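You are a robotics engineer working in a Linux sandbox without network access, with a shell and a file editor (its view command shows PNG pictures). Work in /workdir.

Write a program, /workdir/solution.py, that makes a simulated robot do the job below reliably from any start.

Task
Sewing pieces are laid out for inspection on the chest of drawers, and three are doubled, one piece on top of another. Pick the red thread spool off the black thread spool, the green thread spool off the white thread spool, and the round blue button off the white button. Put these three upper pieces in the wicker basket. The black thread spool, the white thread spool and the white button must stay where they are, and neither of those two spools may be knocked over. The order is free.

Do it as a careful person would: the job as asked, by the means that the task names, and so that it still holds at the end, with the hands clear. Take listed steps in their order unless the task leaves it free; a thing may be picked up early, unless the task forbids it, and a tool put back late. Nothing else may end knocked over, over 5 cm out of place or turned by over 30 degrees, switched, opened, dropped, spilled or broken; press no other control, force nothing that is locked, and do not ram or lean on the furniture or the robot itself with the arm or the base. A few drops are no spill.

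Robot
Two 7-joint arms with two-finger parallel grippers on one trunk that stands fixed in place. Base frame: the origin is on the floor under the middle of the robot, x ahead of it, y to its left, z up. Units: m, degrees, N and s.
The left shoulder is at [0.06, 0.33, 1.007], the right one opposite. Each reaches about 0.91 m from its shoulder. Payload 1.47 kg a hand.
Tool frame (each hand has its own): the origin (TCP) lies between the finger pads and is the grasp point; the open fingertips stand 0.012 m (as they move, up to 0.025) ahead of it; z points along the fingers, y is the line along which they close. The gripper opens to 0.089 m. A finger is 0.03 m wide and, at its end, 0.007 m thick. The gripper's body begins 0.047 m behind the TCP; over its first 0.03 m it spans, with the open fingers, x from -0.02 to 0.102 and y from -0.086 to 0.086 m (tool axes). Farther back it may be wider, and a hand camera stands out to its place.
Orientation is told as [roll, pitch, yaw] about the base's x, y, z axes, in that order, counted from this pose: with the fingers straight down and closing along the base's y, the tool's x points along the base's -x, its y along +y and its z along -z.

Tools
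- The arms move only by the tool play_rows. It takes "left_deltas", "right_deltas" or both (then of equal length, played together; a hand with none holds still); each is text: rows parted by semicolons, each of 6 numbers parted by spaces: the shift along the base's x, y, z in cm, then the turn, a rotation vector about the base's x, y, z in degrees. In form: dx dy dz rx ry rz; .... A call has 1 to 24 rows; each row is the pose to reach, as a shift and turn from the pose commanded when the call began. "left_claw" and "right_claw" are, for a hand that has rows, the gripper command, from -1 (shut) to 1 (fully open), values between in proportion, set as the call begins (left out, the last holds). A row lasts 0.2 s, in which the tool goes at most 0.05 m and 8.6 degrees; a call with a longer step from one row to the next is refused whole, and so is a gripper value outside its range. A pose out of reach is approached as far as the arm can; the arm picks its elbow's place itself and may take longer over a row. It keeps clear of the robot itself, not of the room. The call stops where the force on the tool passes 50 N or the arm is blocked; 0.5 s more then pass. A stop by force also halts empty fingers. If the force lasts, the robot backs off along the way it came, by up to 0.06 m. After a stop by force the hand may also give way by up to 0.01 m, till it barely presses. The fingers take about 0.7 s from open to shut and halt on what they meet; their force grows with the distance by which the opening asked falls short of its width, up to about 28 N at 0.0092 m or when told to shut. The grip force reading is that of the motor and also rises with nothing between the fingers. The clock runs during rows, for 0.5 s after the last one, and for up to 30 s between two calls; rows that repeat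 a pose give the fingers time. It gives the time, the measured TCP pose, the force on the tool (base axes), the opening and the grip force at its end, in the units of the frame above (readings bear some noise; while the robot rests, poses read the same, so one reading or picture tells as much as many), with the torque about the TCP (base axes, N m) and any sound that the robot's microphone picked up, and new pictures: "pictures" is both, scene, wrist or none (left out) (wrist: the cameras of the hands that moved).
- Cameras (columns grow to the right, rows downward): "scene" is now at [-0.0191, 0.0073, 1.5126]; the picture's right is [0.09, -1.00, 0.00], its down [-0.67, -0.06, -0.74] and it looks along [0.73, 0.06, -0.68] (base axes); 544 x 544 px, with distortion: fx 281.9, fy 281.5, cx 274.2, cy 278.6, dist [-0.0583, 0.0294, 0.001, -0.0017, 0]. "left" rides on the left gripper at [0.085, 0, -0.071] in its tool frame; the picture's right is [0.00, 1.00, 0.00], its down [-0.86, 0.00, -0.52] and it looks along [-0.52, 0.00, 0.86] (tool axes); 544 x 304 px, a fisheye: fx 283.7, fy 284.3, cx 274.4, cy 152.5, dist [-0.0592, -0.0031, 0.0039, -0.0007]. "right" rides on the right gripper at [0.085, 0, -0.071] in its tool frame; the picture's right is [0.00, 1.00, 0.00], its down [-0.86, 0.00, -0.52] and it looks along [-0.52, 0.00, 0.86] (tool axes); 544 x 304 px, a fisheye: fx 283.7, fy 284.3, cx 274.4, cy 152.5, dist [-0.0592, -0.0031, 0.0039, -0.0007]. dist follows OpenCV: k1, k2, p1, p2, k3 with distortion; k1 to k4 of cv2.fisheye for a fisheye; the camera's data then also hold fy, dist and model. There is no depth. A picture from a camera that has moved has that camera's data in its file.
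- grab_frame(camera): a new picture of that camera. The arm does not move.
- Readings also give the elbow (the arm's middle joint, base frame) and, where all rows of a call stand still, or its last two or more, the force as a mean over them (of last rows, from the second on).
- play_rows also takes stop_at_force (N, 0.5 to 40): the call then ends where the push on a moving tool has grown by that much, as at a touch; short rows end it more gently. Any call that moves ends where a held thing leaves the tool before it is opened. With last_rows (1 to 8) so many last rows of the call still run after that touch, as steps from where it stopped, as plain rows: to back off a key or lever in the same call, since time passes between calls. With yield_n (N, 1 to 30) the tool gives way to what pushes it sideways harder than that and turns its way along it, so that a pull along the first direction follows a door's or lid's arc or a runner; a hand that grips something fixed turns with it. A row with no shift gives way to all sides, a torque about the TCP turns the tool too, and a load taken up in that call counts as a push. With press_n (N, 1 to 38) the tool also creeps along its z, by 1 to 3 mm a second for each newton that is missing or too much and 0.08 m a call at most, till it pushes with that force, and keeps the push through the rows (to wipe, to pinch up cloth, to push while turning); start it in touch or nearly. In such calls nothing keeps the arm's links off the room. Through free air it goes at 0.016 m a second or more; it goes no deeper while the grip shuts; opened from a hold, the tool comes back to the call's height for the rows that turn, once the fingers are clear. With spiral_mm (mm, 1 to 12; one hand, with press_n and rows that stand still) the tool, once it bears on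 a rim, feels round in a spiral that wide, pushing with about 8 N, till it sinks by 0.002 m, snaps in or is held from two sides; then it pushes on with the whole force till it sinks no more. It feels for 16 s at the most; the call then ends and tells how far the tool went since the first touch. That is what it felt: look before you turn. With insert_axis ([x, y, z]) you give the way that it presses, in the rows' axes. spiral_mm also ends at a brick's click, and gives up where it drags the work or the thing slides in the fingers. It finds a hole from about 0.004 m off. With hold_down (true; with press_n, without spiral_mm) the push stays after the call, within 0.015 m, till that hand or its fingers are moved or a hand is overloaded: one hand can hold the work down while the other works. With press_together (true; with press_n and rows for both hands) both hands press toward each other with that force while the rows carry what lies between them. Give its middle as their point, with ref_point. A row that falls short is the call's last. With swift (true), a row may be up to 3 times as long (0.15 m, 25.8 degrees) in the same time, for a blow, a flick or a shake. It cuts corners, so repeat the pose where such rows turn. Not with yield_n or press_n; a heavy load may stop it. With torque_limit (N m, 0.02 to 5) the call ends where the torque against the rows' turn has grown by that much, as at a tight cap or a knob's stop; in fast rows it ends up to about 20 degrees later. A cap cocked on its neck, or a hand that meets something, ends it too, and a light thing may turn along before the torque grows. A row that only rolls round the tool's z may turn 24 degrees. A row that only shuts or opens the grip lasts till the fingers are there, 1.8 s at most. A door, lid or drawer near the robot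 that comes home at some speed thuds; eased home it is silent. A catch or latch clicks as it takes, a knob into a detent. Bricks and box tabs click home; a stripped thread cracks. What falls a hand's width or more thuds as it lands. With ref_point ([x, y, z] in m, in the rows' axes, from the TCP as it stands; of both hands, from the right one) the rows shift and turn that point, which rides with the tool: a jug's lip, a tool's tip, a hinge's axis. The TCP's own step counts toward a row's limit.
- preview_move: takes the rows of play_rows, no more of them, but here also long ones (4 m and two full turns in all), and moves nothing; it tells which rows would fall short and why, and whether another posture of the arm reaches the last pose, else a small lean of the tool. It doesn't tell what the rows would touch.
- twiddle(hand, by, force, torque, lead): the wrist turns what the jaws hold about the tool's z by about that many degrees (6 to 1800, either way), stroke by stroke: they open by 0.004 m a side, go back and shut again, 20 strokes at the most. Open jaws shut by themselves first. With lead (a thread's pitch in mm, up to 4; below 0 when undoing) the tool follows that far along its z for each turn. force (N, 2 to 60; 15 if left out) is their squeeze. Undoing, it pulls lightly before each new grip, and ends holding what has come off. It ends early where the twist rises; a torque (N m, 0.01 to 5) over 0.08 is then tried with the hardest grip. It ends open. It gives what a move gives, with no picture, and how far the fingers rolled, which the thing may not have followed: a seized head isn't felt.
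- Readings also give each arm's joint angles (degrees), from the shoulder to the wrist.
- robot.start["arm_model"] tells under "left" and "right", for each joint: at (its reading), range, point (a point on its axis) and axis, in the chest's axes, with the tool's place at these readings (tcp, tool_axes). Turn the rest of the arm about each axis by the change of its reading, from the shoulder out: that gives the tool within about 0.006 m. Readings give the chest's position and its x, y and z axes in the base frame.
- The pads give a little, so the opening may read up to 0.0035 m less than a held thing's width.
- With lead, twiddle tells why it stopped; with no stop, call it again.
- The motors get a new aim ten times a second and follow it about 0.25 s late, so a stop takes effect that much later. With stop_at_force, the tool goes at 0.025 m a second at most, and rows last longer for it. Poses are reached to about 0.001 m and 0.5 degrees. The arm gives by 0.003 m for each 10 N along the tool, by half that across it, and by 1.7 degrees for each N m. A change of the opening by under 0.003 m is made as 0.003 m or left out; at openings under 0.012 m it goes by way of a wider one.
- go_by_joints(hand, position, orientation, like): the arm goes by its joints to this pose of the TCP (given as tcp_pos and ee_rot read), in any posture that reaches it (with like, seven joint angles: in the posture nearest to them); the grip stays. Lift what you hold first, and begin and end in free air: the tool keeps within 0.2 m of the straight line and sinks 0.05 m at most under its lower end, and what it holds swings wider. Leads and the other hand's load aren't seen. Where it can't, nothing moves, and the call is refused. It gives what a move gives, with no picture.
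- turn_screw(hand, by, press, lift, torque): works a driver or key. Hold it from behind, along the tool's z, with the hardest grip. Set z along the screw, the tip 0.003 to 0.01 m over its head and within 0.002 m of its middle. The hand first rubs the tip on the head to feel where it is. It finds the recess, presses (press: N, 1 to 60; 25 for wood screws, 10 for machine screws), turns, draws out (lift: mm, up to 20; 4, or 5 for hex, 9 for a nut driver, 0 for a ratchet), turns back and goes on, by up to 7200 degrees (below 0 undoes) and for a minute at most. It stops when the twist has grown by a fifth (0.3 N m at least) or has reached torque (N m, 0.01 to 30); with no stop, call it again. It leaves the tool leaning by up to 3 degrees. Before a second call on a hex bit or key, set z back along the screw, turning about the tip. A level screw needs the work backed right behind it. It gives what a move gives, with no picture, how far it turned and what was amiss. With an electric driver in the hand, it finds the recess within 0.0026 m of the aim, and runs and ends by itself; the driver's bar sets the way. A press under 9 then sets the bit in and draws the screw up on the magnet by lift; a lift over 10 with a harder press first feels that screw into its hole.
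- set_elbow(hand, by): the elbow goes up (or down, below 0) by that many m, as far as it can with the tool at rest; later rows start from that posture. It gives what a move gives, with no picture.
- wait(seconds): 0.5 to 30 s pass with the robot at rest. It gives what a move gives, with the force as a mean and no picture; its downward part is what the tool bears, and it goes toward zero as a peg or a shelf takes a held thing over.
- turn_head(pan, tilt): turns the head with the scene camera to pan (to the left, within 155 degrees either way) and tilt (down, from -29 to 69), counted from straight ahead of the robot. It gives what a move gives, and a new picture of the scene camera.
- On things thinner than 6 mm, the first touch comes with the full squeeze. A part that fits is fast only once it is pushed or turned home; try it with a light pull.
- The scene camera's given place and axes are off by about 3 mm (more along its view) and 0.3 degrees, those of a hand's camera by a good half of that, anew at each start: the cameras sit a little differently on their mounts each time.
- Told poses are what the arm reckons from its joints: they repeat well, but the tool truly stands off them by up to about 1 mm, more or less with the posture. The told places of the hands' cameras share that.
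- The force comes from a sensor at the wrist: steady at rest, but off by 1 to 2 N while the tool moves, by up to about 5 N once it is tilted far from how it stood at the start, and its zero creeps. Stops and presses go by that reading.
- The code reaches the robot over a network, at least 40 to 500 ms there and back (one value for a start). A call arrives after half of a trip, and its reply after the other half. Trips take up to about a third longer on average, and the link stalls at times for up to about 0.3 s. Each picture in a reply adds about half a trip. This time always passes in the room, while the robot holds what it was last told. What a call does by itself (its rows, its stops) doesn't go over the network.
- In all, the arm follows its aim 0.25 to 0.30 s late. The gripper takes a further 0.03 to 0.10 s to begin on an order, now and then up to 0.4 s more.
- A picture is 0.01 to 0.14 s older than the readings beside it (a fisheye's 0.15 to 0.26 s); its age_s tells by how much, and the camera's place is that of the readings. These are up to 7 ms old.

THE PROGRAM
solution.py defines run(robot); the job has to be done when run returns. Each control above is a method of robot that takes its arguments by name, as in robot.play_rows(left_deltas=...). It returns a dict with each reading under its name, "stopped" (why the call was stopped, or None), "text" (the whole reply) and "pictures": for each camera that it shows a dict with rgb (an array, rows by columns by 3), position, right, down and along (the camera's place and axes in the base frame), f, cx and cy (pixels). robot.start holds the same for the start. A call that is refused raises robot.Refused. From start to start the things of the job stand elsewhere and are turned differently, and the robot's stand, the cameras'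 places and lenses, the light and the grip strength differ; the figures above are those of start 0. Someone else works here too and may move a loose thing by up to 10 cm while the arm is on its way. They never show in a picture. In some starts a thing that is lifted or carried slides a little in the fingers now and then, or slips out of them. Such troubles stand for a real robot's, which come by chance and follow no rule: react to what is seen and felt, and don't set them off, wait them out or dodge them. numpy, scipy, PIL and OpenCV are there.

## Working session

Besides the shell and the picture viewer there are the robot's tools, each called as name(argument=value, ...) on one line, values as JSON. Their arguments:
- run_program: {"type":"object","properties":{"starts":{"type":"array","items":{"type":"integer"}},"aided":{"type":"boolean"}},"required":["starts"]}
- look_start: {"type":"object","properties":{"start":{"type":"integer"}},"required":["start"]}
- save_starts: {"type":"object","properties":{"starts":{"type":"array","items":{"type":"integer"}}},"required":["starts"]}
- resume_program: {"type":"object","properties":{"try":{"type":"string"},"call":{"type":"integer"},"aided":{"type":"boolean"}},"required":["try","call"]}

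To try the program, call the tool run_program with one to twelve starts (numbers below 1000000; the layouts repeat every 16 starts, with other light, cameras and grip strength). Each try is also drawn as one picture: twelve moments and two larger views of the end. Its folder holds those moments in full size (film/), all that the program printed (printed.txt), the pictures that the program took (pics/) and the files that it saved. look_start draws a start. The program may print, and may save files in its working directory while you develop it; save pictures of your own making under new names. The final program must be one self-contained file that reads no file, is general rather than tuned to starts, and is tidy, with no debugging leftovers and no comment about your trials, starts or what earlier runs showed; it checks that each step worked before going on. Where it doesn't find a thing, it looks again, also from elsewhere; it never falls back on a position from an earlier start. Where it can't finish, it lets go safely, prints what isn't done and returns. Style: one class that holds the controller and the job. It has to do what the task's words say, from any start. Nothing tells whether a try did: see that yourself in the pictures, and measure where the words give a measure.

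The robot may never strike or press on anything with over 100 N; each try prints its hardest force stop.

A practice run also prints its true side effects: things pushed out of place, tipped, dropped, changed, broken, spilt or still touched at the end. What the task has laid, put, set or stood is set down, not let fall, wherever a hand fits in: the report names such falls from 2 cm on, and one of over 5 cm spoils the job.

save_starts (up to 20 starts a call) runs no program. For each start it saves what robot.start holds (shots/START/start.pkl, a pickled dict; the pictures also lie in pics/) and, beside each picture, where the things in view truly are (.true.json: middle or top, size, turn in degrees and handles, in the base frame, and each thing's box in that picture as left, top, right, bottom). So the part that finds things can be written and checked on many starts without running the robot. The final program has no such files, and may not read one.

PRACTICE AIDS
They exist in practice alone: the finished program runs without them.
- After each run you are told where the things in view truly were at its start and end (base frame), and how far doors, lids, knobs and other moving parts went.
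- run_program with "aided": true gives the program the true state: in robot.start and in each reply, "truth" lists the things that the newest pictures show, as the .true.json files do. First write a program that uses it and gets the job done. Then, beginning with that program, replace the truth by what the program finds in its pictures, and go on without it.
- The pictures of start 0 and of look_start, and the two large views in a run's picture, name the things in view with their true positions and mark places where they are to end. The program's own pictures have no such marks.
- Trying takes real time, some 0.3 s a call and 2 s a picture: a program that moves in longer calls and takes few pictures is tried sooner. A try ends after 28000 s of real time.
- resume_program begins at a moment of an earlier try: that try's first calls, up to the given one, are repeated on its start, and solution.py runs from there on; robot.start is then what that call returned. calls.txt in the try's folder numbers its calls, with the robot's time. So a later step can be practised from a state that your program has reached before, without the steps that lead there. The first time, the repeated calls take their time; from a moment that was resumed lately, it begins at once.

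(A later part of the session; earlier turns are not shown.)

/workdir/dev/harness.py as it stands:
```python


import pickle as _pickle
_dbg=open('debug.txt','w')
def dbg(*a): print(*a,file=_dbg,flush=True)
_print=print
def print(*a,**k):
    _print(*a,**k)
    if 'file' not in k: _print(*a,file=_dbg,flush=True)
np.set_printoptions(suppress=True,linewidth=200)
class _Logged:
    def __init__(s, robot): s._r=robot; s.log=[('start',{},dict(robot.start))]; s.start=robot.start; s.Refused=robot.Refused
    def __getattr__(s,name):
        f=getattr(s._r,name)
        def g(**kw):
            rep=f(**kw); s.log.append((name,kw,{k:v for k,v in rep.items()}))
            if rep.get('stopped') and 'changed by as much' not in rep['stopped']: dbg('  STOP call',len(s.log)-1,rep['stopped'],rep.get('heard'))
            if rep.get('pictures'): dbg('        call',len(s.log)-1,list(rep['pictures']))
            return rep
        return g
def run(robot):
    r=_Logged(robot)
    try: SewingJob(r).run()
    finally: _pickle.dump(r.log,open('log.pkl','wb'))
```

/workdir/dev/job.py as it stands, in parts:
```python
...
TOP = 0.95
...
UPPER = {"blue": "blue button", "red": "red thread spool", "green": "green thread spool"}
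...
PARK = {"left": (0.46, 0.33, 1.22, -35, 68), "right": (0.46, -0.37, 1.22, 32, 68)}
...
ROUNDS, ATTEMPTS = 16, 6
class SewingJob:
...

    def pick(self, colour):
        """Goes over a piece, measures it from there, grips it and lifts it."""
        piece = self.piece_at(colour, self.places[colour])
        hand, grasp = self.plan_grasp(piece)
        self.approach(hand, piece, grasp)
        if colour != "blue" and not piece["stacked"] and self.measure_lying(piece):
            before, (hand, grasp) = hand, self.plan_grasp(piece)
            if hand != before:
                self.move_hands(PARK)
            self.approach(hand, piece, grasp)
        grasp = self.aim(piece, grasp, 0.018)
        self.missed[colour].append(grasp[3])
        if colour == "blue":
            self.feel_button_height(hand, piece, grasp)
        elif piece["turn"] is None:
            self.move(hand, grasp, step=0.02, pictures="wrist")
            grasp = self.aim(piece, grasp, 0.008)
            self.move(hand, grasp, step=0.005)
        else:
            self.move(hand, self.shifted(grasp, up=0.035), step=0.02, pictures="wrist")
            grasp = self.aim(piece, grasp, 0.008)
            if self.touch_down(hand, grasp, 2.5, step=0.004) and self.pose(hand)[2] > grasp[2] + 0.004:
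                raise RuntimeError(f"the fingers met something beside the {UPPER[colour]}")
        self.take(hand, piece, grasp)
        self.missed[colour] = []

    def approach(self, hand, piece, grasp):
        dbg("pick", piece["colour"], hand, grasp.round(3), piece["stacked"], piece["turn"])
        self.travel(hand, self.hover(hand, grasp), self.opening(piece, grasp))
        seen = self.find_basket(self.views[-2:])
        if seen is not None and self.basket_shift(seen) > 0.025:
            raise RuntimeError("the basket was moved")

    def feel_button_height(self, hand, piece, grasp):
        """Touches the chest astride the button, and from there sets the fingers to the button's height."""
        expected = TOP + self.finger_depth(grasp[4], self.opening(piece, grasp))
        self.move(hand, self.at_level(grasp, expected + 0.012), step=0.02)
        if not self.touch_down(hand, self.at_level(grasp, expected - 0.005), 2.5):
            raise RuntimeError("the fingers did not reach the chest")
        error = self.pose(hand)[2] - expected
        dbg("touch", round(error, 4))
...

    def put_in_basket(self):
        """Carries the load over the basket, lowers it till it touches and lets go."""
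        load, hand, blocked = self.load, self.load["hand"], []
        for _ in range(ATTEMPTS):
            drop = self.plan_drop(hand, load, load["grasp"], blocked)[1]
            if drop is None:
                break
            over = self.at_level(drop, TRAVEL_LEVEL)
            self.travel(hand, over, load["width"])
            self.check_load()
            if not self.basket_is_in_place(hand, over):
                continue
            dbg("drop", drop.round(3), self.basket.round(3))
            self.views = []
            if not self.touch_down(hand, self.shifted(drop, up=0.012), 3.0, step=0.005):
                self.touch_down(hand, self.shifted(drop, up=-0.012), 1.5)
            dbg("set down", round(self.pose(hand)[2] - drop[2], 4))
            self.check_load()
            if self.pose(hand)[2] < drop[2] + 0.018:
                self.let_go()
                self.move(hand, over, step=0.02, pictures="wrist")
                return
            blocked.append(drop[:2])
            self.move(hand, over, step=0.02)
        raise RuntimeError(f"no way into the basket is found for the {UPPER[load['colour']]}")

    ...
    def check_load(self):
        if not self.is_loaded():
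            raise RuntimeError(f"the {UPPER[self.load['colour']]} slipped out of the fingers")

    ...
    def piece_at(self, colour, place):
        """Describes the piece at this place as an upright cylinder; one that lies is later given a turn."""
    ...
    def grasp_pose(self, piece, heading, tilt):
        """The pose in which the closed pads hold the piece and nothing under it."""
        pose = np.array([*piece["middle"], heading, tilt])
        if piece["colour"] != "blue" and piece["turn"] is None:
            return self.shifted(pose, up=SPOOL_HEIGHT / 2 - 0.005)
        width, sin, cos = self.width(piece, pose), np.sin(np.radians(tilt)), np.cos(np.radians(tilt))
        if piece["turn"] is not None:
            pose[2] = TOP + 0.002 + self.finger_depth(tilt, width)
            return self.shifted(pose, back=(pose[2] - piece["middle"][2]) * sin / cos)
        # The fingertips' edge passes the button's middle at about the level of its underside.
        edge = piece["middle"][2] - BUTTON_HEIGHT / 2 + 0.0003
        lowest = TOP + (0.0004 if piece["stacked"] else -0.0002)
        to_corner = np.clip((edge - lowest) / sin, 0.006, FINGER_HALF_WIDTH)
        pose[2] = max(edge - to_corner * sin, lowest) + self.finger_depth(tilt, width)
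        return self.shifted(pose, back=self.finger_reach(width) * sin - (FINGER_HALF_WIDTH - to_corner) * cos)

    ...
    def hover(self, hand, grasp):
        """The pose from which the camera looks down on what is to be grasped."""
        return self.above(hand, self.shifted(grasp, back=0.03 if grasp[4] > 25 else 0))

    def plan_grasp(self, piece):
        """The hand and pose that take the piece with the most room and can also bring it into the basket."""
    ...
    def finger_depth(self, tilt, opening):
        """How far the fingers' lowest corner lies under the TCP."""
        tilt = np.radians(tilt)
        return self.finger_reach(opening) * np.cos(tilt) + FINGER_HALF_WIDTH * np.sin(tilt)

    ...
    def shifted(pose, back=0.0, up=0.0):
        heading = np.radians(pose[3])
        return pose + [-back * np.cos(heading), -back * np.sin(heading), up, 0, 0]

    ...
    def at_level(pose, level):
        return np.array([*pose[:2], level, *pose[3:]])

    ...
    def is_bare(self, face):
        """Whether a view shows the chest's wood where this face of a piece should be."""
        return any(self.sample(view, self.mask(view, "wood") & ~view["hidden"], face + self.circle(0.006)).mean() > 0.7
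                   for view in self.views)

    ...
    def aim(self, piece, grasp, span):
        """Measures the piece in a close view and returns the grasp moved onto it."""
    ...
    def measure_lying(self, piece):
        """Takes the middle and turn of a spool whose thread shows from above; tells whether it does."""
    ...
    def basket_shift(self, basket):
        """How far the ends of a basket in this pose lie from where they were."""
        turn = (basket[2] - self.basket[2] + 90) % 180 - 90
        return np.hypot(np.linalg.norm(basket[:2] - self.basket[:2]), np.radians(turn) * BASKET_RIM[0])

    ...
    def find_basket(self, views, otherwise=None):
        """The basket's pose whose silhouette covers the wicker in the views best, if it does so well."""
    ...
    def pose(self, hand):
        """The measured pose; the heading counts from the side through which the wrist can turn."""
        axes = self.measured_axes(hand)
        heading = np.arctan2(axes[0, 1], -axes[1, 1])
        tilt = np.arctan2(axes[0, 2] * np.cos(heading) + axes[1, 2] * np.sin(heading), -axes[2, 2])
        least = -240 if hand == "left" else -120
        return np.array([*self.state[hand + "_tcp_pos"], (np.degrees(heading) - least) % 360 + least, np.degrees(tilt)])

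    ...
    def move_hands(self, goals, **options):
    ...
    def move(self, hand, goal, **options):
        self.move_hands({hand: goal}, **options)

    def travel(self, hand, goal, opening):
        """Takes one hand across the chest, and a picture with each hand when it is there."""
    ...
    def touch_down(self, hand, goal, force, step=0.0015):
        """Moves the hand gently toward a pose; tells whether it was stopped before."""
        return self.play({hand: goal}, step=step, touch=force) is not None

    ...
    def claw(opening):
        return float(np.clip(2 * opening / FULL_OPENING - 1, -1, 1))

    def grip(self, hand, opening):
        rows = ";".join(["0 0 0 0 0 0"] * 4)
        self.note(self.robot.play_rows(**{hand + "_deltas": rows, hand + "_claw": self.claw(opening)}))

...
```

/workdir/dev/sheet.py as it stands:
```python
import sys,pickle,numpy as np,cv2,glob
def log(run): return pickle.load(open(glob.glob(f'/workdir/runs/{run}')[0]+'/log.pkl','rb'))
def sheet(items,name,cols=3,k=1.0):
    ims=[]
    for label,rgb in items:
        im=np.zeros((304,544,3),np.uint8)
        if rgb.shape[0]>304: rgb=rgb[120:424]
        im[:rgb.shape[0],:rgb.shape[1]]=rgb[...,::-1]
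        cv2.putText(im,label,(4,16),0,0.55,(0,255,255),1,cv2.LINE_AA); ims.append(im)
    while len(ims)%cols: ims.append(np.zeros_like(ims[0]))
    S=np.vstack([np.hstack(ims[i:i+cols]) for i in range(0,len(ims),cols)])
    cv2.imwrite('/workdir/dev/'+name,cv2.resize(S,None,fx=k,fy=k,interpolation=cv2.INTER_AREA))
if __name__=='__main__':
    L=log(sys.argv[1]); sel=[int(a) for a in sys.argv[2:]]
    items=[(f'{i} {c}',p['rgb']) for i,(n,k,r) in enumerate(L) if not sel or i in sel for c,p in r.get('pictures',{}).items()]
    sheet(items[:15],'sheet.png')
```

run_program(starts=[6,24,18,25,15], aided=true)

```text
start 6: the program ran to its end; ended at 676 s after 419 calls; force stops 0; side effects: none; picture: runs/017_start6/film.png
truly, at the start (base frame, m): button middle [0.563, -0.1, 0.955], turned 180.0 degrees; peg basket middle [0.686, 0.202, 0.99], turned 159.0 degrees; thread spool middle [0.683, -0.08, 1.014], turned 180.0 degrees; thread spool middle [0.683, -0.18, 1.014], turned 180.0 degrees; thread spool middle [0.683, -0.08, 0.971], turned 180.0 degrees; thread spool middle [0.683, -0.18, 0.971], turned 180.0 degrees; clothes peg middle [0.634, 0.179, 0.963], turned -21.0 degrees; sprung jaw of the clothes peg middle [0.64, 0.188, 0.963], turned to -0.0 degrees (shut 0.0, open 16.0); clothes peg middle [0.637, 0.196, 0.963], turned -19.0 degrees; sprung jaw of the clothes peg middle [0.647, 0.204, 0.963], turned to -0.0 degrees (shut 0.0, open 16.0); clothes peg middle [0.645, 0.212, 0.963], turned -22.0 degrees; sprung jaw of the clothes peg middle [0.652, 0.22, 0.963], turned to -0.0 degrees (shut 0.0, open 16.0); clothes peg middle [0.649, 0.229, 0.963], turned -19.0 degrees; broken half button middle [0.585, -0.193, 0.952],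 turned -150.0 degrees; sprung jaw of the clothes peg middle [0.658, 0.236, 0.963], turned to -0.0 degrees (shut 0.0, open 16.0); clothes peg middle [0.655, 0.256, 0.963], turned 160.0 degrees
truly, at the end (base frame, m): button middle [0.577, -0.11, 0.955], turned 62.0 degrees; peg basket middle [0.686, 0.202, 0.99], turned 159.0 degrees; thread spool middle [0.683, -0.08, 1.014], turned 180.0 degrees; thread spool middle [0.683, -0.18, 1.014], turned 180.0 degrees; thread spool middle [0.683, -0.08, 0.971], turned 180.0 degrees; thread spool middle [0.683, -0.18, 0.971], turned 180.0 degrees; button middle [0.576, -0.11, 0.952], turned 60.0 degrees; broken half button middle [0.585, -0.193, 0.952], turned -150.0 degrees; button middle [0.683, -0.272, 0.952], turned -80.0 degrees; top chest drawer middle [0.696, -0.1, 0.81], slid to 0.0 (shut 0.0, open 0.343); button middle [0.688, -0.302, 0.952], turned -130.0 degrees; lint roller middle [0.627, -0.379, 0.976], turned -80.0 degrees; water bottle middle [0.823, -0.13, 1.056], turned 180.0 degrees; sprung jaw of the clothes peg middle [0.706, 0.126, 0.963], turned to -0.0 degrees (shut 0.0, open 16.0); clothes peg middle [0.621, 0.16, 0.963], turned 160.0 degrees; clothes peg middle [0.703, 0.135, 0.963], turned -19.0 degrees
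truly, parts that move: sprung jaw of the clothes peg turns from 0 (shut) to 16 (open) degrees: -0 at the start, -0 to -0 on the way, -0 at the end; sprung jaw of the clothes peg turns from 0 (shut) to 16 (open) degrees: -0 at the start, -0 to -0 on the way, -0 at the end; sprung jaw of the clothes peg turns from 0 (shut) to 16 (open) degrees: -0 at the start, -0 to -0 on the way, -0 at the end; sprung jaw of the clothes peg turns from 0 (shut) to 16 (open) degrees: -0 at the start, -0 to -0 on the way, -0 at the end; roll of the lint roller turns from 0 (shut) to 360 (open) degrees: -0 at the start, -0 to -0 on the way, -0 at the end; sprung jaw of the clothes peg turns from 0 (shut) to 16 (open) degrees: -0 at the start, -0 to -0 on the way, -0 at the end; sprung jaw of the clothes peg turns from 0 (shut) to 16 (open) degrees: -0 at the start, -0 to -0 on the way, -0 at the end; sprung jaw of the clothes peg turns from 0 (shut) to 16 (open) degrees: -0 at the start, -0 to -0 on the way, -0 at the end

start 24: the program ran to its end; ended at 772 s after 445 calls; force stops 0; side effects: button tipped; button was pushed out of place; button was to be left alone; picture: runs/017_start24/film.png
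truly, at the start (base frame, m): button middle [0.57, -0.023, 0.955], turned 180.0 degrees; peg basket middle [0.589, 0.168, 0.99], turned 178.0 degrees; thread spool middle [0.69, -0.003, 1.014], turned 180.0 degrees; thread spool middle [0.69, -0.103, 1.014], turned 180.0 degrees; thread spool middle [0.69, -0.003, 0.971], turned 180.0 degrees; thread spool middle [0.69, -0.103, 0.971], turned -180.0 degrees; sprung jaw of the clothes peg middle [0.535, 0.114, 0.963], turned to -0.0 degrees (shut 0.0, open 16.0); clothes peg middle [0.541, 0.107, 0.963], turned 179.0 degrees; sprung jaw of the clothes peg middle [0.55, 0.14, 0.963], turned to -0.0 degrees (shut 0.0, open 16.0); clothes peg middle [0.544, 0.147, 0.963], turned 1.0 degrees; sprung jaw of the clothes peg middle [0.553, 0.123, 0.963], turned to -0.0 degrees (shut 0.0, open 16.0); clothes peg middle [0.548, 0.13, 0.963], turned -2.0 degrees; sprung jaw of the clothes peg middle [0.552, 0.157, 0.963], turned to -0.0 degrees (shut 0.0, open 16.0); clothes peg middle [0.542, 0.209, 0.963], turned 179.0 degrees; clothes peg middle [0.546, 0.164, 0.963], turned -3.0 degrees; sprung jaw of the clothes peg middle [0.551, 0.174, 0.963], turned to -0.0 degrees (shut 0.0, open 16.0)
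truly, at the end (base frame, m): button middle [0.601, -0.042, 0.952], turned -84.0 degrees; peg basket middle [0.589, 0.168, 0.99], turned 178.0 degrees; thread spool middle [0.69, -0.003, 1.014], turned 180.0 degrees; thread spool middle [0.69, -0.103, 1.014], turned 180.0 degrees; thread spool middle [0.69, -0.003, 0.971], turned 180.0 degrees; thread spool middle [0.69, -0.103, 0.971], turned -180.0 degrees; button middle [0.601, -0.043, 0.955], turned 103.0 degrees; broken half button middle [0.592, -0.116, 0.952], turned -150.0 degrees; sprung jaw of the clothes peg middle [0.633, 0.103, 0.963], turned to -0.0 degrees (shut 0.0, open 16.0); clothes peg middle [0.627, 0.11, 0.963], turned 1.0 degrees; clothes peg middle [0.541, 0.107, 0.963], turned 179.0 degrees; sprung jaw of the clothes peg middle [0.642, 0.12, 0.963], turned to -0.0 degrees (shut 0.0, open 16.0); sprung jaw of the clothes peg middle [0.553, 0.123, 0.963], turned to -0.0 degrees (shut 0.0, open 16.0); clothes peg middle [0.636, 0.127, 0.963], turned -1.0 degrees; clothes peg middle [0.548, 0.13, 0.963], turned -2.0 degrees; button middle [0.69, -0.195, 0.952], turned -80.0 degrees
truly, parts that move: sprung jaw of the clothes peg turns from 0 (shut) to 16 (open) degrees: -0 at the start, -0 to -0 on the way, -0 at the end; sprung jaw of the clothes peg turns from 0 (shut) to 16 (open) degrees: -0 at the start, -0 to -0 on the way, -0 at the end; sprung jaw of the clothes peg turns from 0 (shut) to 16 (open) degrees: -0 at the start, -0 to -0 on the way, -0 at the end; sprung jaw of the clothes peg turns from 0 (shut) to 16 (open) degrees: -0 at the start, -0 to -0 on the way, -0 at the end; sprung jaw of the clothes peg turns from 0 (shut) to 16 (open) degrees: -0 at the start, -0 to -0 on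 the way, -0 at the end; sprung jaw of the clothes peg turns from 0 (shut) to 16 (open) degrees: -0 at the start, -0 to -0 on the way, -0 at the end; sprung jaw of the clothes peg turns from 0 (shut) to 16 (open) degrees: -0 at the start, -0 to -0 on the way, -0 at the end; sprung jaw of the clothes peg turns from 0 (shut) to 16 (open) degrees: -0 at the start, -0 to -0 on the way, -0 at the end

start 18: the program ran to its end; ended at 578 s after 414 calls; force stops 0; side effects: button was pushed out of place; button was to be left alone; picture: runs/017_start18/film.png
truly, at the start (base frame, m): button middle [0.57, -0.013, 0.955], turned 180.0 degrees; peg basket middle [0.657, 0.157, 0.99], turned 169.0 degrees; thread spool middle [0.69, 0.007, 1.014], turned 180.0 degrees; thread spool middle [0.69, -0.093, 1.014], turned 180.0 degrees; thread spool middle [0.69, 0.007, 0.971], turned 180.0 degrees; thread spool middle [0.69, -0.093, 0.971], turned -180.0 degrees; broken half button middle [0.592, -0.106, 0.952], turned -150.0 degrees; lint roller middle [0.577, -0.379, 0.976], turned -80.0 degrees; button middle [0.69, -0.185, 0.952], turned -80.0 degrees
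truly, at the end (base frame, m): button middle [0.576, -0.042, 0.955], turned 177.0 degrees; peg basket middle [0.657, 0.157, 0.99], turned 169.0 degrees; thread spool middle [0.69, 0.007, 1.014], turned 180.0 degrees; thread spool middle [0.69, -0.093, 1.014], turned 180.0 degrees; thread spool middle [0.69, 0.007, 0.971], turned 180.0 degrees; thread spool middle [0.69, -0.093, 0.971], turned -180.0 degrees; button middle [0.575, -0.042, 0.952], turned -9.0 degrees; broken half button middle [0.592, -0.106, 0.952], turned -150.0 degrees; sprung jaw of the clothes peg middle [0.69, 0.086, 0.963], turned to -0.0 degrees (shut 0.0, open 16.0); sprung jaw of the clothes peg middle [0.614, 0.135, 0.963], turned to -0.0 degrees (shut 0.0, open 16.0); button middle [0.69, -0.185, 0.952], turned -80.0 degrees; sprung jaw of the clothes peg middle [0.702, 0.101, 0.963], turned to -0.0 degrees (shut 0.0, open 16.0); clothes peg middle [0.697, 0.109, 0.963], turned -10.0 degrees; top chest drawer middle [0.646, -0.1, 0.81], slid to 0.0 (shut 0.0, open 0.343); sprung jaw of the clothes peg middle [0.702, 0.118, 0.963], turned to -0.0 degrees (shut 0.0, open 16.0); clothes peg middle [0.614, 0.16, 0.963], turned -12.0 degrees
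truly, parts that move: roll of the lint roller turns from 0 (shut) to 360 (open) degrees: -0 at the start, -0 to -0 on the way, -0 at the end; sprung jaw of the clothes peg turns from 0 (shut) to 16 (open) degrees: -0 at the start, -0 to -0 on the way, -0 at the end; sprung jaw of the clothes peg turns from 0 (shut) to 16 (open) degrees: -0 at the start, -0 to -0 on the way, -0 at the end; sprung jaw of the clothes peg turns from 0 (shut) to 16 (open) degrees: -0 at the start, -0 to -0 on the way, -0 at the end; sprung jaw of the clothes peg turns from 0 (shut) to 16 (open) degrees: -0 at the start, -0 to -0 on the way, -0 at the end; sprung jaw of the clothes peg turns from 0 (shut) to 16 (open) degrees: -0 at the start, -0 to -0 on the way, -0 at the end; sprung jaw of the clothes peg turns from 0 (shut) to 16 (open) degrees: -0 at the start, -0 to -0 on the way, -0 at the end; sprung jaw of the clothes peg turns from 0 (shut) to 16 (open) degrees: -0 at the start, -0 to -0 on the way, -0 at the end

start 25: the program ran to its end; ended at 769 s after 452 calls; force stops 0; side effects: button was pushed out of place; button was to be left alone; picture: runs/017_start25/film.png
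truly, at the start (base frame, m): button middle [0.57, -0.074, 0.955], turned 180.0 degrees; peg basket middle [0.647, 0.175, 0.99], turned -161.0 degrees; thread spool middle [0.69, -0.054, 1.014], turned 180.0 degrees; thread spool middle [0.69, -0.154, 1.014], turned 180.0 degrees; thread spool middle [0.69, -0.054, 0.971], turned 180.0 degrees; thread spool middle [0.69, -0.154, 0.971], turned 180.0 degrees; sprung jaw of the clothes peg middle [0.581, 0.2, 0.963], turned to -0.0 degrees (shut 0.0, open 16.0); clothes peg middle [0.589, 0.196, 0.963], turned -160.0 degrees; clothes peg middle [0.587, 0.214, 0.963], turned -162.0 degrees; sprung jaw of the clothes peg middle [0.579, 0.218, 0.963], turned to -0.0 degrees (shut 0.0, open 16.0); clothes peg middle [0.595, 0.187, 0.963], turned 18.0 degrees; sprung jaw of the clothes peg middle [0.603, 0.183, 0.963], turned to -0.0 degrees (shut 0.0, open 16.0); clothes peg middle [0.601, 0.171, 0.963], turned 22.0 degrees; sprung jaw of the clothes peg middle [0.609, 0.167, 0.963], turned to -0.0 degrees (shut 0.0, open 16.0); clothes peg middle [0.609, 0.156, 0.963], turned 18.0 degrees; sprung jaw of the clothes peg middle [0.616, 0.151, 0.963], turned to -0.0 degrees (shut 0.0, open 16.0)
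truly, at the end (base frame, m): button middle [0.612, -0.109, 0.952], turned -8.0 degrees; peg basket middle [0.647, 0.175, 0.99], turned -161.0 degrees; thread spool middle [0.69, -0.054, 1.014], turned 180.0 degrees; thread spool middle [0.69, -0.154, 1.014], turned 180.0 degrees; thread spool middle [0.69, -0.054, 0.971], turned 180.0 degrees; thread spool middle [0.69, -0.154, 0.971], turned 180.0 degrees; button middle [0.6, -0.132, 0.952], turned 178.0 degrees; broken half button middle [0.592, -0.167, 0.952], turned -150.0 degrees; button middle [0.69, -0.246, 0.952], turned -80.0 degrees; top chest drawer middle [0.646, -0.1, 0.81], slid to 0.0 (shut 0.0, open 0.343); button middle [0.695, -0.276, 0.952], turned -130.0 degrees; clothes peg middle [0.624, 0.1, 0.963], turned -160.0 degrees; sprung jaw of the clothes peg middle [0.616, 0.105, 0.963], turned to -0.0 degrees (shut 0.0, open 16.0); water bottle middle [0.83, -0.104, 1.056], turned 180.0 degrees; sprung jaw of the clothes peg middle [0.63, 0.12, 0.963], turned to -0.0 degrees (shut 0.0, open 16.0); lint roller middle [0.577, -0.379, 0.976], turned -80.0 degrees
truly, parts that move: sprung jaw of the clothes peg turns from 0 (shut) to 16 (open) degrees: -0 at the start, -0 to -0 on the way, -0 at the end; sprung jaw of the clothes peg turns from 0 (shut) to 16 (open) degrees: -0 at the start, -0 to -0 on the way, -0 at the end; sprung jaw of the clothes peg turns from 0 (shut) to 16 (open) degrees: -0 at the start, -0 to -0 on the way, -0 at the end; sprung jaw of the clothes peg turns from 0 (shut) to 16 (open) degrees: -0 at the start, -0 to -0 on the way, -0 at the end; sprung jaw of the clothes peg turns from 0 (shut) to 16 (open) degrees: -0 at the start, -0 to -0 on the way, -0 at the end; roll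 of the lint roller turns from 0 (shut) to 360 (open) degrees: -0 at the start, -0 to -0 on the way, -0 at the end; sprung jaw of the clothes peg turns from 0 (shut) to 16 (open) degrees: -0 at the start, -0 to -0 on the way, -0 at the end; sprung jaw of the clothes peg turns from 0 (shut) to 16 (open) degrees: -0 at the start, -0 to -0 on the way, -0 at the end

start 15: the program ran to its end; ended at 515 s after 345 calls; force stops 0; side effects: button was pushed out of place; picture: runs/017_start15/film.png
truly, at the start (base frame, m): button middle [0.541, -0.05, 0.955], turned 180.0 degrees; peg basket middle [0.705, 0.227, 0.99], turned 114.0 degrees; thread spool middle [0.661, -0.03, 1.014], turned 180.0 degrees; thread spool middle [0.661, -0.13, 1.014], turned 180.0 degrees; thread spool middle [0.661, -0.03, 0.971], turned 180.0 degrees; thread spool middle [0.661, -0.13, 0.971], turned -180.0 degrees; broken half button middle [0.563, -0.143, 0.952], turned -150.0 degrees; lint roller middle [0.577, -0.329, 0.976], turned -80.0 degrees; button middle [0.661, -0.222, 0.952], turned -80.0 degrees; roll of the lint roller middle [0.586, -0.382, 0.976], turned to -0.0 degrees (shut 0.0, open 360.0); button middle [0.666, -0.252, 0.952], turned -130.0 degrees; clothes peg middle [0.683, 0.264, 0.963], turned -68.0 degrees; sprung jaw of the clothes peg middle [0.695, 0.264, 0.963], turned to -0.0 degrees (shut 0.0, open 16.0); lid middle [0.801, -0.08, 1.16], turned 180.0 degrees; clothes peg middle [0.698, 0.272, 0.963], turned -64.0 degrees; clothes peg middle [0.726, 0.193, 0.963], turned 113.0 degrees
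truly, at the end (base frame, m): button middle [0.543, -0.084, 0.955], turned 149.0 degrees; peg basket middle [0.705, 0.227, 0.99], turned 114.0 degrees; thread spool middle [0.661, -0.03, 1.014], turned 180.0 degrees; thread spool middle [0.661, -0.13, 1.014], turned 180.0 degrees; thread spool middle [0.661, -0.03, 0.971], turned 180.0 degrees; thread spool middle [0.661, -0.13, 0.971], turned -180.0 degrees; button middle [0.543, -0.084, 0.952], turned 110.0 degrees; broken half button middle [0.563, -0.143, 0.952], turned -150.0 degrees; button middle [0.661, -0.222, 0.952], turned -80.0 degrees; top chest drawer middle [0.646, -0.05, 0.81], slid to 0.0 (shut 0.0, open 0.343); button middle [0.666, -0.252, 0.952], turned -130.0 degrees; lint roller middle [0.577, -0.329, 0.976], turned -80.0 degrees; water bottle middle [0.801, -0.08, 1.056], turned -180.0 degrees; sprung jaw of the clothes peg middle [0.665, 0.16, 0.963], turned to -0.0 degrees (shut 0.0, open 16.0); roll of the lint roller middle [0.586, -0.382, 0.976], turned to -0.0 degrees (shut 0.0, open 360.0); sprung jaw of the clothes peg middle [0.684, 0.159, 0.963], turned to -0.0 degrees (shut 0.0, open 16.0)
truly, parts that move: roll of the lint roller turns from 0 (shut) to 360 (open) degrees: -0 at the start, -0 to -0 on the way, -0 at the end; sprung jaw of the clothes peg turns from 0 (shut) to 16 (open) degrees: -0 at the start, -0 to -0 on the way, -0 at the end; sprung jaw of the clothes peg turns from 0 (shut) to 16 (open) degrees: -0 at the start, -0 to -0 on the way, -0 at the end; sprung jaw of the clothes peg turns from 0 (shut) to 16 (open) degrees: -0 at the start, -0 to -0 on the way, -0 at the end; sprung jaw of the clothes peg turns from 0 (shut) to 16 (open) degrees: -0 at the start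, -0 to -0 on the way, -0 at the end; sprung jaw of the clothes peg turns from 0 (shut) to 16 (open) degrees: -0 at the start, -0 to -0 on the way, -0 at the end; sprung jaw of the clothes peg turns from 0 (shut) to 16 (open) degrees: -0 at the start, -0 to -0 on the way, -0 at the end; sprung jaw of the clothes peg turns from 0 (shut) to 16 (open) degrees: -0 at the start, -0 to -0 on the way, -0 at the end
```

```bash
cd /workdir/runs; for d in 017_start*; do sed "s/$/ s${d#017_start}/" $d/probe.txt; done | sort -s -k1,1 | grep -v "white [01] .*jump[0-4] ok"; echo; cat 017_start*/probe.txt | cut -c1 | sort | uniq -c; cat 017_start*/probe.txt | grep -o " x-\?[0-9]* z[0-9.]*" | sort | awk '{printf "%s %s; ", $1,$2}'
```

```text
F h-21 F26 white 19 x-8 z22.1->25.3 w21.7->21.7 yaw26 jump5 ok  s15
F h-30 F25 white 17 x-8 z21.5->21.5 w21.6->21.6 yaw28 jump3 ok  s18
F h-28 F25 white 19 x-13 z21.0->25.3 w21.6->21.6 yaw24 jump3 ok  s18
F h-35 F24 white 3 x-8 z21.1->21.6 w21.6->21.6 yaw31 jump4 ok  s24
F h-50 F24 white 18 x-9 z21.1->38.8 w21.6->21.6 yaw105 jump54 ok  s24
F h-49 F24 white 1 x-10 z21.3->21.4 w22.1->21.6 yaw64 jump5 ok  s24
F h-21 F24 white 2 x-8 z21.8->21.3 w21.6->21.6 yaw78 jump2 ok  s24
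F h-34 F28 white 5 x-9 z21.9->22.4 w22.0->21.6 yaw33 jump15 ok  s25
F h-52 F28 white 1 x-9 z21.1->21.3 w21.6->21.6 yaw50 jump4 LOST@5 [ 0.008  0.006 -0.048] s25
F h-48 F28 white 1 x-8 z22.0->22.8 w22.0->22.0 yaw14 jump18 LOST@5 [-0.001 -0.005 -0.048] s25
F h-14 F28 white 3 x-8 z22.5->22.8 w21.6->21.6 yaw7 jump1 ok  s25
F h-19 F28 white 3 x-8 z22.0->21.5 w21.6->21.6 yaw28 jump3 ok  s25
F h-28 F27 white 19 x-8 z21.8->25.4 w21.5->21.5 yaw32 jump4 ok  s6
G h-46 F18 white 4 x-9 z21.9->21.5 w21.7->21.7 yaw50 jump3 ok  s15
G h-36 F19 white 3 x-8 z22.1->21.5 w21.2->21.2 yaw25 jump3 ok  s18
G h-42 F19 white 0 x-9 z21.6->21.6 w22.1->22.1 yaw35 jump0 LOST@1 [ 0.001 -0.001 -0.046] s24
G h-11 F18 white 3 x-8 z22.3->23.7 w21.6->21.6 yaw28 jump3 ok  s24
G h-51 F18 white 6 x-10 z21.3->24.3 w21.6->21.6 yaw54 jump2 LOST@2 [ 0.034  0.015 -0.052] s24
G h-59 F19 white 6 x-8 z23.1->22.5 w22.1->22.1 yaw117 jump3 ok  s24
G h-45 F18 white 19 x-8 z22.3->22.9 w21.6->21.6 yaw102 jump3 ok  s24
G h-28 F18 white 1 x-10 z21.4->21.7 w22.0->22.0 yaw93 jump1 LOST@3 [-0.001  0.004 -0.048] s25
G h-31 F18 white 4 x-9 z22.4->22.1 w22.0->22.0 yaw19 jump2 ok  s25
G h-37 F18 white 2 x-10 z21.6->21.8 w21.6->21.6 yaw32 jump3 ok  s25
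G h-30 F18 white 19 x-10 z21.8->26.7 w21.6->21.6 yaw23 jump5 ok  s25
G h-60 F18 white 19 x-7 z21.9->41.4 w21.6->21.6 yaw57 jump34 ok  s25

     19 F
     16 G
x-10 z20.6; x-10 z21.3; x-10 z21.3; x-10 z21.4; x-10 z21.5; x-10 z21.6; x-10 z21.8; x-10 z22.0; x-11 z21.6; x-13 z21.0; x-6 z21.8; x-7 z21.9; x-8 z21.1; x-8 z21.4; x-8 z21.5; x-8 z21.7; x-8 z21.8; x-8 z21.8; x-8 z22.0; x-8 z22.0; x-8 z22.1; x-8 z22.1; x-8 z22.2; x-8 z22.3; x-8 z22.3; x-8 z22.5; x-8 z23.1; x-9 z21.1; x-9 z21.1; x-9 z21.3; x-9 z21.6; x-9 z21.9; x-9 z21.9; x-9 z22.0; x-9 z22.4; 
```

```bash
cd /workdir/dev; cat > noise.py <<'E'
import sys,glob,os,numpy as np
from sheet import log
np.set_printoptions(suppress=True,linewidth=220,precision=2)
allr=[]
for run in sorted(sum([glob.glob(f'/workdir/runs/{p}_*') for p in sys.argv[1:]],[]))[:]:
    run=os.path.basename(run); L=log(run); cmd=None; out=[]
    for i,(n,k,r) in enumerate(L):
        if n!='play_rows' or 'left_deltas' not in k: continue
        m=np.array(r['left_tcp_pos'])
        if r['stopped']:
            if cmd is None and r['left_gripper_width']>0.03: cmd=m.copy(); txt=r['stopped']; continue
            elif cmd is not None: break
        elif cmd is not None:
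            cmd=cmd+np.array(k['left_deltas'].split(';')[-1].split()[:3],float)/100
            out.append((m-cmd)[2]*1000)
            if r['left_grasp_force']>10 and m[2]>1.0: break
    print(run,np.array(out)); allr.append(out)
print(txt)
E
python3 noise.py 011 | tail -14; grep -h -A0 "^gripped 0.02[12]" ../runs/01[012]_*/debug.txt | sed 's/.*\] \[//' | awk '{printf "%.1f ", $3*1000}'
```

```text
011_start16 [ 0.07  0.07 -0.46  0.34]
011_start17 [-0.06 -0.16 -0.03  0.07]
011_start18 [-0.56 -0.02  0.92  0.76  0.76 -0.11  0.59]
011_start19 [ 0.07  0.17 -0.26  0.14]
011_start20 [-0.09 -0.49 -0.94 -0.34]
011_start21 [ 0.64 -0.02  0.12  0.32  0.05  0.05]
011_start22 [ 0.54 -0.12  0.22  0.92]
011_start23 [ 0.24  0.14 -0.03 -0.13]
011_start24 [-0.16  0.14 -0.23 -0.53]
011_start25 [ 0.34  0.44  0.07 -0.23]
011_start26 [ 0.44 -0.52 -0.38 -0.38  0.65  0.35]
011_start27 [-0.16  0.24 -0.53  0.37]
stopped in row 11 (left hand): the force on the tool changed by as much as was asked; the commanded pose now lies on the row's line, as far along as the tool got
0.3 0.0 0.0 0.0 0.8 0.0 -0.4 0.0 0.2 0.0 0.5 0.0 -0.3 0.0 -0.1 0.0 0.4 0.0 -0.2 0.0 0.2 0.0 -0.2 0.0 0.3 0.0 0.1 0.0 0.4 0.0 0.1 0.0 0.3 0.0 -0.4 0.0 0.6 0.0 1.0 0.0 0.4 0.0 0.1 0.0 0.1 0.0 0.8 0.0 0.6 0.0 0.3 0.0 0.0 0.0 0.0 0.0 0.0 0.0 -0.2 
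```

```bash
cd /workdir/dev; python3 - <<'E'
import glob,os,numpy as np
from scipy.spatial.transform import Rotation as R
from sheet import log
FD=np.diag([-1.,1,-1]); rows=[]
for run in sorted(glob.glob('/workdir/runs/008_*')+glob.glob('/workdir/runs/01[012]_*')):
    L=log(os.path.basename(run)); zs=[]; first=None
    for i,(n,k,r) in enumerate(L):
        if 'left_tcp_pos' not in r: continue
        if r['left_grasp_force']>10 and r['left_gripper_width']<0.0245:
            if first is None: first=i
            T=r['truth']; T=T['things'] if isinstance(T,dict) else T
            A=R.from_euler('xyz',r['left_ee_rot'],degrees=True).as_matrix()@FD
            c=[(np.array(t['centre'])-r['left_tcp_pos'])@A for t in T if t['name']=='button']
            c=[v for v in c if np.linalg.norm(v)<0.04]
            if c and i>first: zs.append(min(c,key=np.linalg.norm)[2]*1000)
        elif first: break
    if first and len(zs)>=2 and np.mean(zs[:3])>21.5:
        rows.append((L[first-1][2]['left_tcp_pos'][2]*1000-979,L[first][2]['left_tcp_pos'][2]*1000-979,np.mean(zs[:3])))
X=np.array(rows); A=np.c_[X[:,:2],np.ones(len(X))]; c=np.linalg.lstsq(A,X[:,2],rcond=None)[0]
print(len(X),c,np.std(A@c-X[:,2]))
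E
```

```text
30 [-0.39098506  1.31933769 23.68341153] 0.27362029529583426
```

```bash
cd /workdir/dev; cp job.py job_v2.py; python3 - <<'E'
s=open('job.py').read()
a=s.index("    def pick(self, colour):"); b=s.index("    def put_in_basket(self):")
s=s[:a]+'''    def pick(self, colour):
        """Goes over a piece, measures it from there, grips it and lifts it."""
        piece = self.piece_at(colour, self.places[colour])
        hand, grasp = self.plan_grasp(piece)
        self.approach(hand, piece, grasp)
        if colour != "blue" and not piece["stacked"] and self.measure_lying(piece):
            before, (hand, grasp) = hand, self.plan_grasp(piece)
            if hand != before:
                self.move_hands(PARK)
            self.approach(hand, piece, grasp)
        grasp = self.aim(piece, grasp, 0.018)
        self.missed[colour].append(grasp[3])
        grasp = (self.grip_button if colour == "blue" else self.grip_spool)(hand, piece, grasp)
        self.lift(hand, piece, grasp)
        self.missed[colour] = []

    def approach(self, hand, piece, grasp):
        dbg("pick", piece["colour"], hand, grasp.round(3), piece["stacked"], piece["turn"])
        self.travel(hand, self.hover(hand, grasp), self.opening(piece, grasp))
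        seen = self.find_basket(self.views[-2:])
        if seen is not None and self.basket_shift(seen) > 0.025:
            raise RuntimeError("the basket was moved")

    def grip_button(self, hand, piece, grasp):
        """Touches the chest astride the button, and closes the fingers at the right height as counted from there."""
        opening = self.opening(piece, grasp)
        expected = TOP + self.finger_depth(grasp[4], opening)
        self.move(hand, self.at_level(grasp, expected + 0.012), step=0.02)
        if not self.touch_down(hand, self.at_level(grasp, expected - 0.005), 2.5):
            raise RuntimeError("the fingers did not reach the chest")
        error = self.pose(hand)[2] - expected
        dbg("touch", round(error, 4))
        if abs(error) > 0.002:
            raise RuntimeError("the fingers met something beside the button")
        grasp = self.shifted(grasp, up=error)
        for _ in range(ATTEMPTS):
            self.move(hand, grasp, opening={hand: opening})
            self.close_on(hand, piece, grasp)
            if abs(self.pose(hand)[2] - grasp[2]) < 0.0005:
                break
        return grasp

    def grip_spool(self, hand, piece, grasp):
        """Measures the spool once more from close by, and closes the fingers on it."""
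        lying = piece["turn"] is not None
        self.move(hand, self.shifted(grasp, up=0.035 if lying else 0), step=0.02, pictures="wrist")
        grasp = self.aim(piece, grasp, 0.008)
        if not lying:
            self.move(hand, grasp, step=0.005)
        elif self.touch_down(hand, grasp, 2.5, step=0.004) and self.pose(hand)[2] > grasp[2] + 0.004:
            raise RuntimeError(f"the fingers met something beside the {UPPER[piece['colour']]}")
        self.close_on(hand, piece, grasp)
        return grasp

    def close_on(self, hand, piece, grasp):
        width = self.width(piece, grasp)
        self.views = []
        self.grip(hand, width - 0.012)
        dbg("gripped", self.state[hand + "_gripper_width"], self.state[hand + "_contact_force"], (self.pose(hand) - grasp).round(4))
        if abs(self.state[hand + "_gripper_width"] - width) > 0.005:
            self.grip(hand, self.opening(piece, grasp))
            raise RuntimeError(f"the fingers did not close on the {UPPER[piece['colour']]}")

    def lift(self, hand, piece, grasp):
        """Lifts the gripped piece; checks that it is held and that the one under it stayed."""
        colour = piece["colour"]
        self.load = dict(piece, hand=hand, grasp=grasp, width=self.width(piece, grasp))
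        del self.places[colour]
        if piece["stacked"]:
            self.uncovered.setdefault(colour, piece["middle"] - [0, 0, piece["height"] / 2])
        self.move(hand, self.shifted(grasp, up=0.015), step=0.005)
        self.move(hand, self.hover(hand, grasp), step=0.025, pictures="wrist")
        self.check_load()
        if colour == "blue" and piece["stacked"] and self.is_bare(self.uncovered[colour]):
            raise RuntimeError("the white button came along")

'''+s[b:]
s=s.replace('BUTTON_HEIGHT / 2 + 0.0003','BUTTON_HEIGHT / 2 + 0.0002')
open('job.py','w').write(s)
E
cat > force_drop.py <<'E'


class _Dropper:
    """Test only: lets one chosen piece fall during its carry."""
    def __init__(s, robot, targets):
        s._r=robot; s.start=robot.start; s.Refused=robot.Refused; s.last=robot.start; s.claw={}; s.carry=0; s.was=False; s.done=False
        s.rng=np.random.default_rng(int(robot.start['pictures']['scene']['rgb'].sum())+SEED); s.target=s.rng.choice(targets); s.share=s.rng.uniform(0.0,SHARE)
    def __getattr__(s,name): return getattr(s._r,name)
    def play_rows(s,**kw):
        held=[h for h in PARK if s.last[h+'_grasp_force']>10]
        for h in PARK:
            if h+'_claw' in kw: s.claw[h]=kw[h+'_claw']
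        if held and not s.done and held[0]+'_deltas' in kw:
            h=held[0]; rows=np.array([r.split() for r in kw[h+'_deltas'].split(';')],float)
            if np.hypot(*rows[-1,:2])>6:
                if s.carry==s.target:
                    s.done=True; n=max(1,int(round(s.share*(len(rows)-2))))
                    text=lambda R:';'.join(' '.join(f'{v:.3f}' for v in r) for r in R)
                    r=s._r.play_rows(**{h+'_deltas':text(rows[:n])}); dbg('FORCED DROP of carry',s.target,'at',r[h+'_tcp_pos'])
                    s._r.play_rows(**{h+'_deltas':text(rows[:1]),h+'_claw':s.claw[h]+0.5})
                    s.last=dict(s._r.play_rows(**{h+'_deltas':'0 0 0 0 0 0;0 0 0 0 0 0',h+'_claw':s.claw[h]}),stopped='forced drop')
                    return s.last
                s.counted=True
        s.last=s._r.play_rows(**kw)
        now=any(s.last[h+'_grasp_force']>10 for h in PARK)
        if held and not now and s.last[held[0]+'_tcp_pos'][2]>0.985: s.carry+=1
        return s.last
def run(robot):
    r=_Logged(_Dropper(robot,TARGETS))
    try: SewingJob(r).run()
    finally: _pickle.dump(r.log,open('log.pkl','wb'))
E
(cat job.py harness.py force_drop.py; echo 'TARGETS,SEED,SHARE=[0],0,0.7') > ../solution.py
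```

```text
(no output)
```

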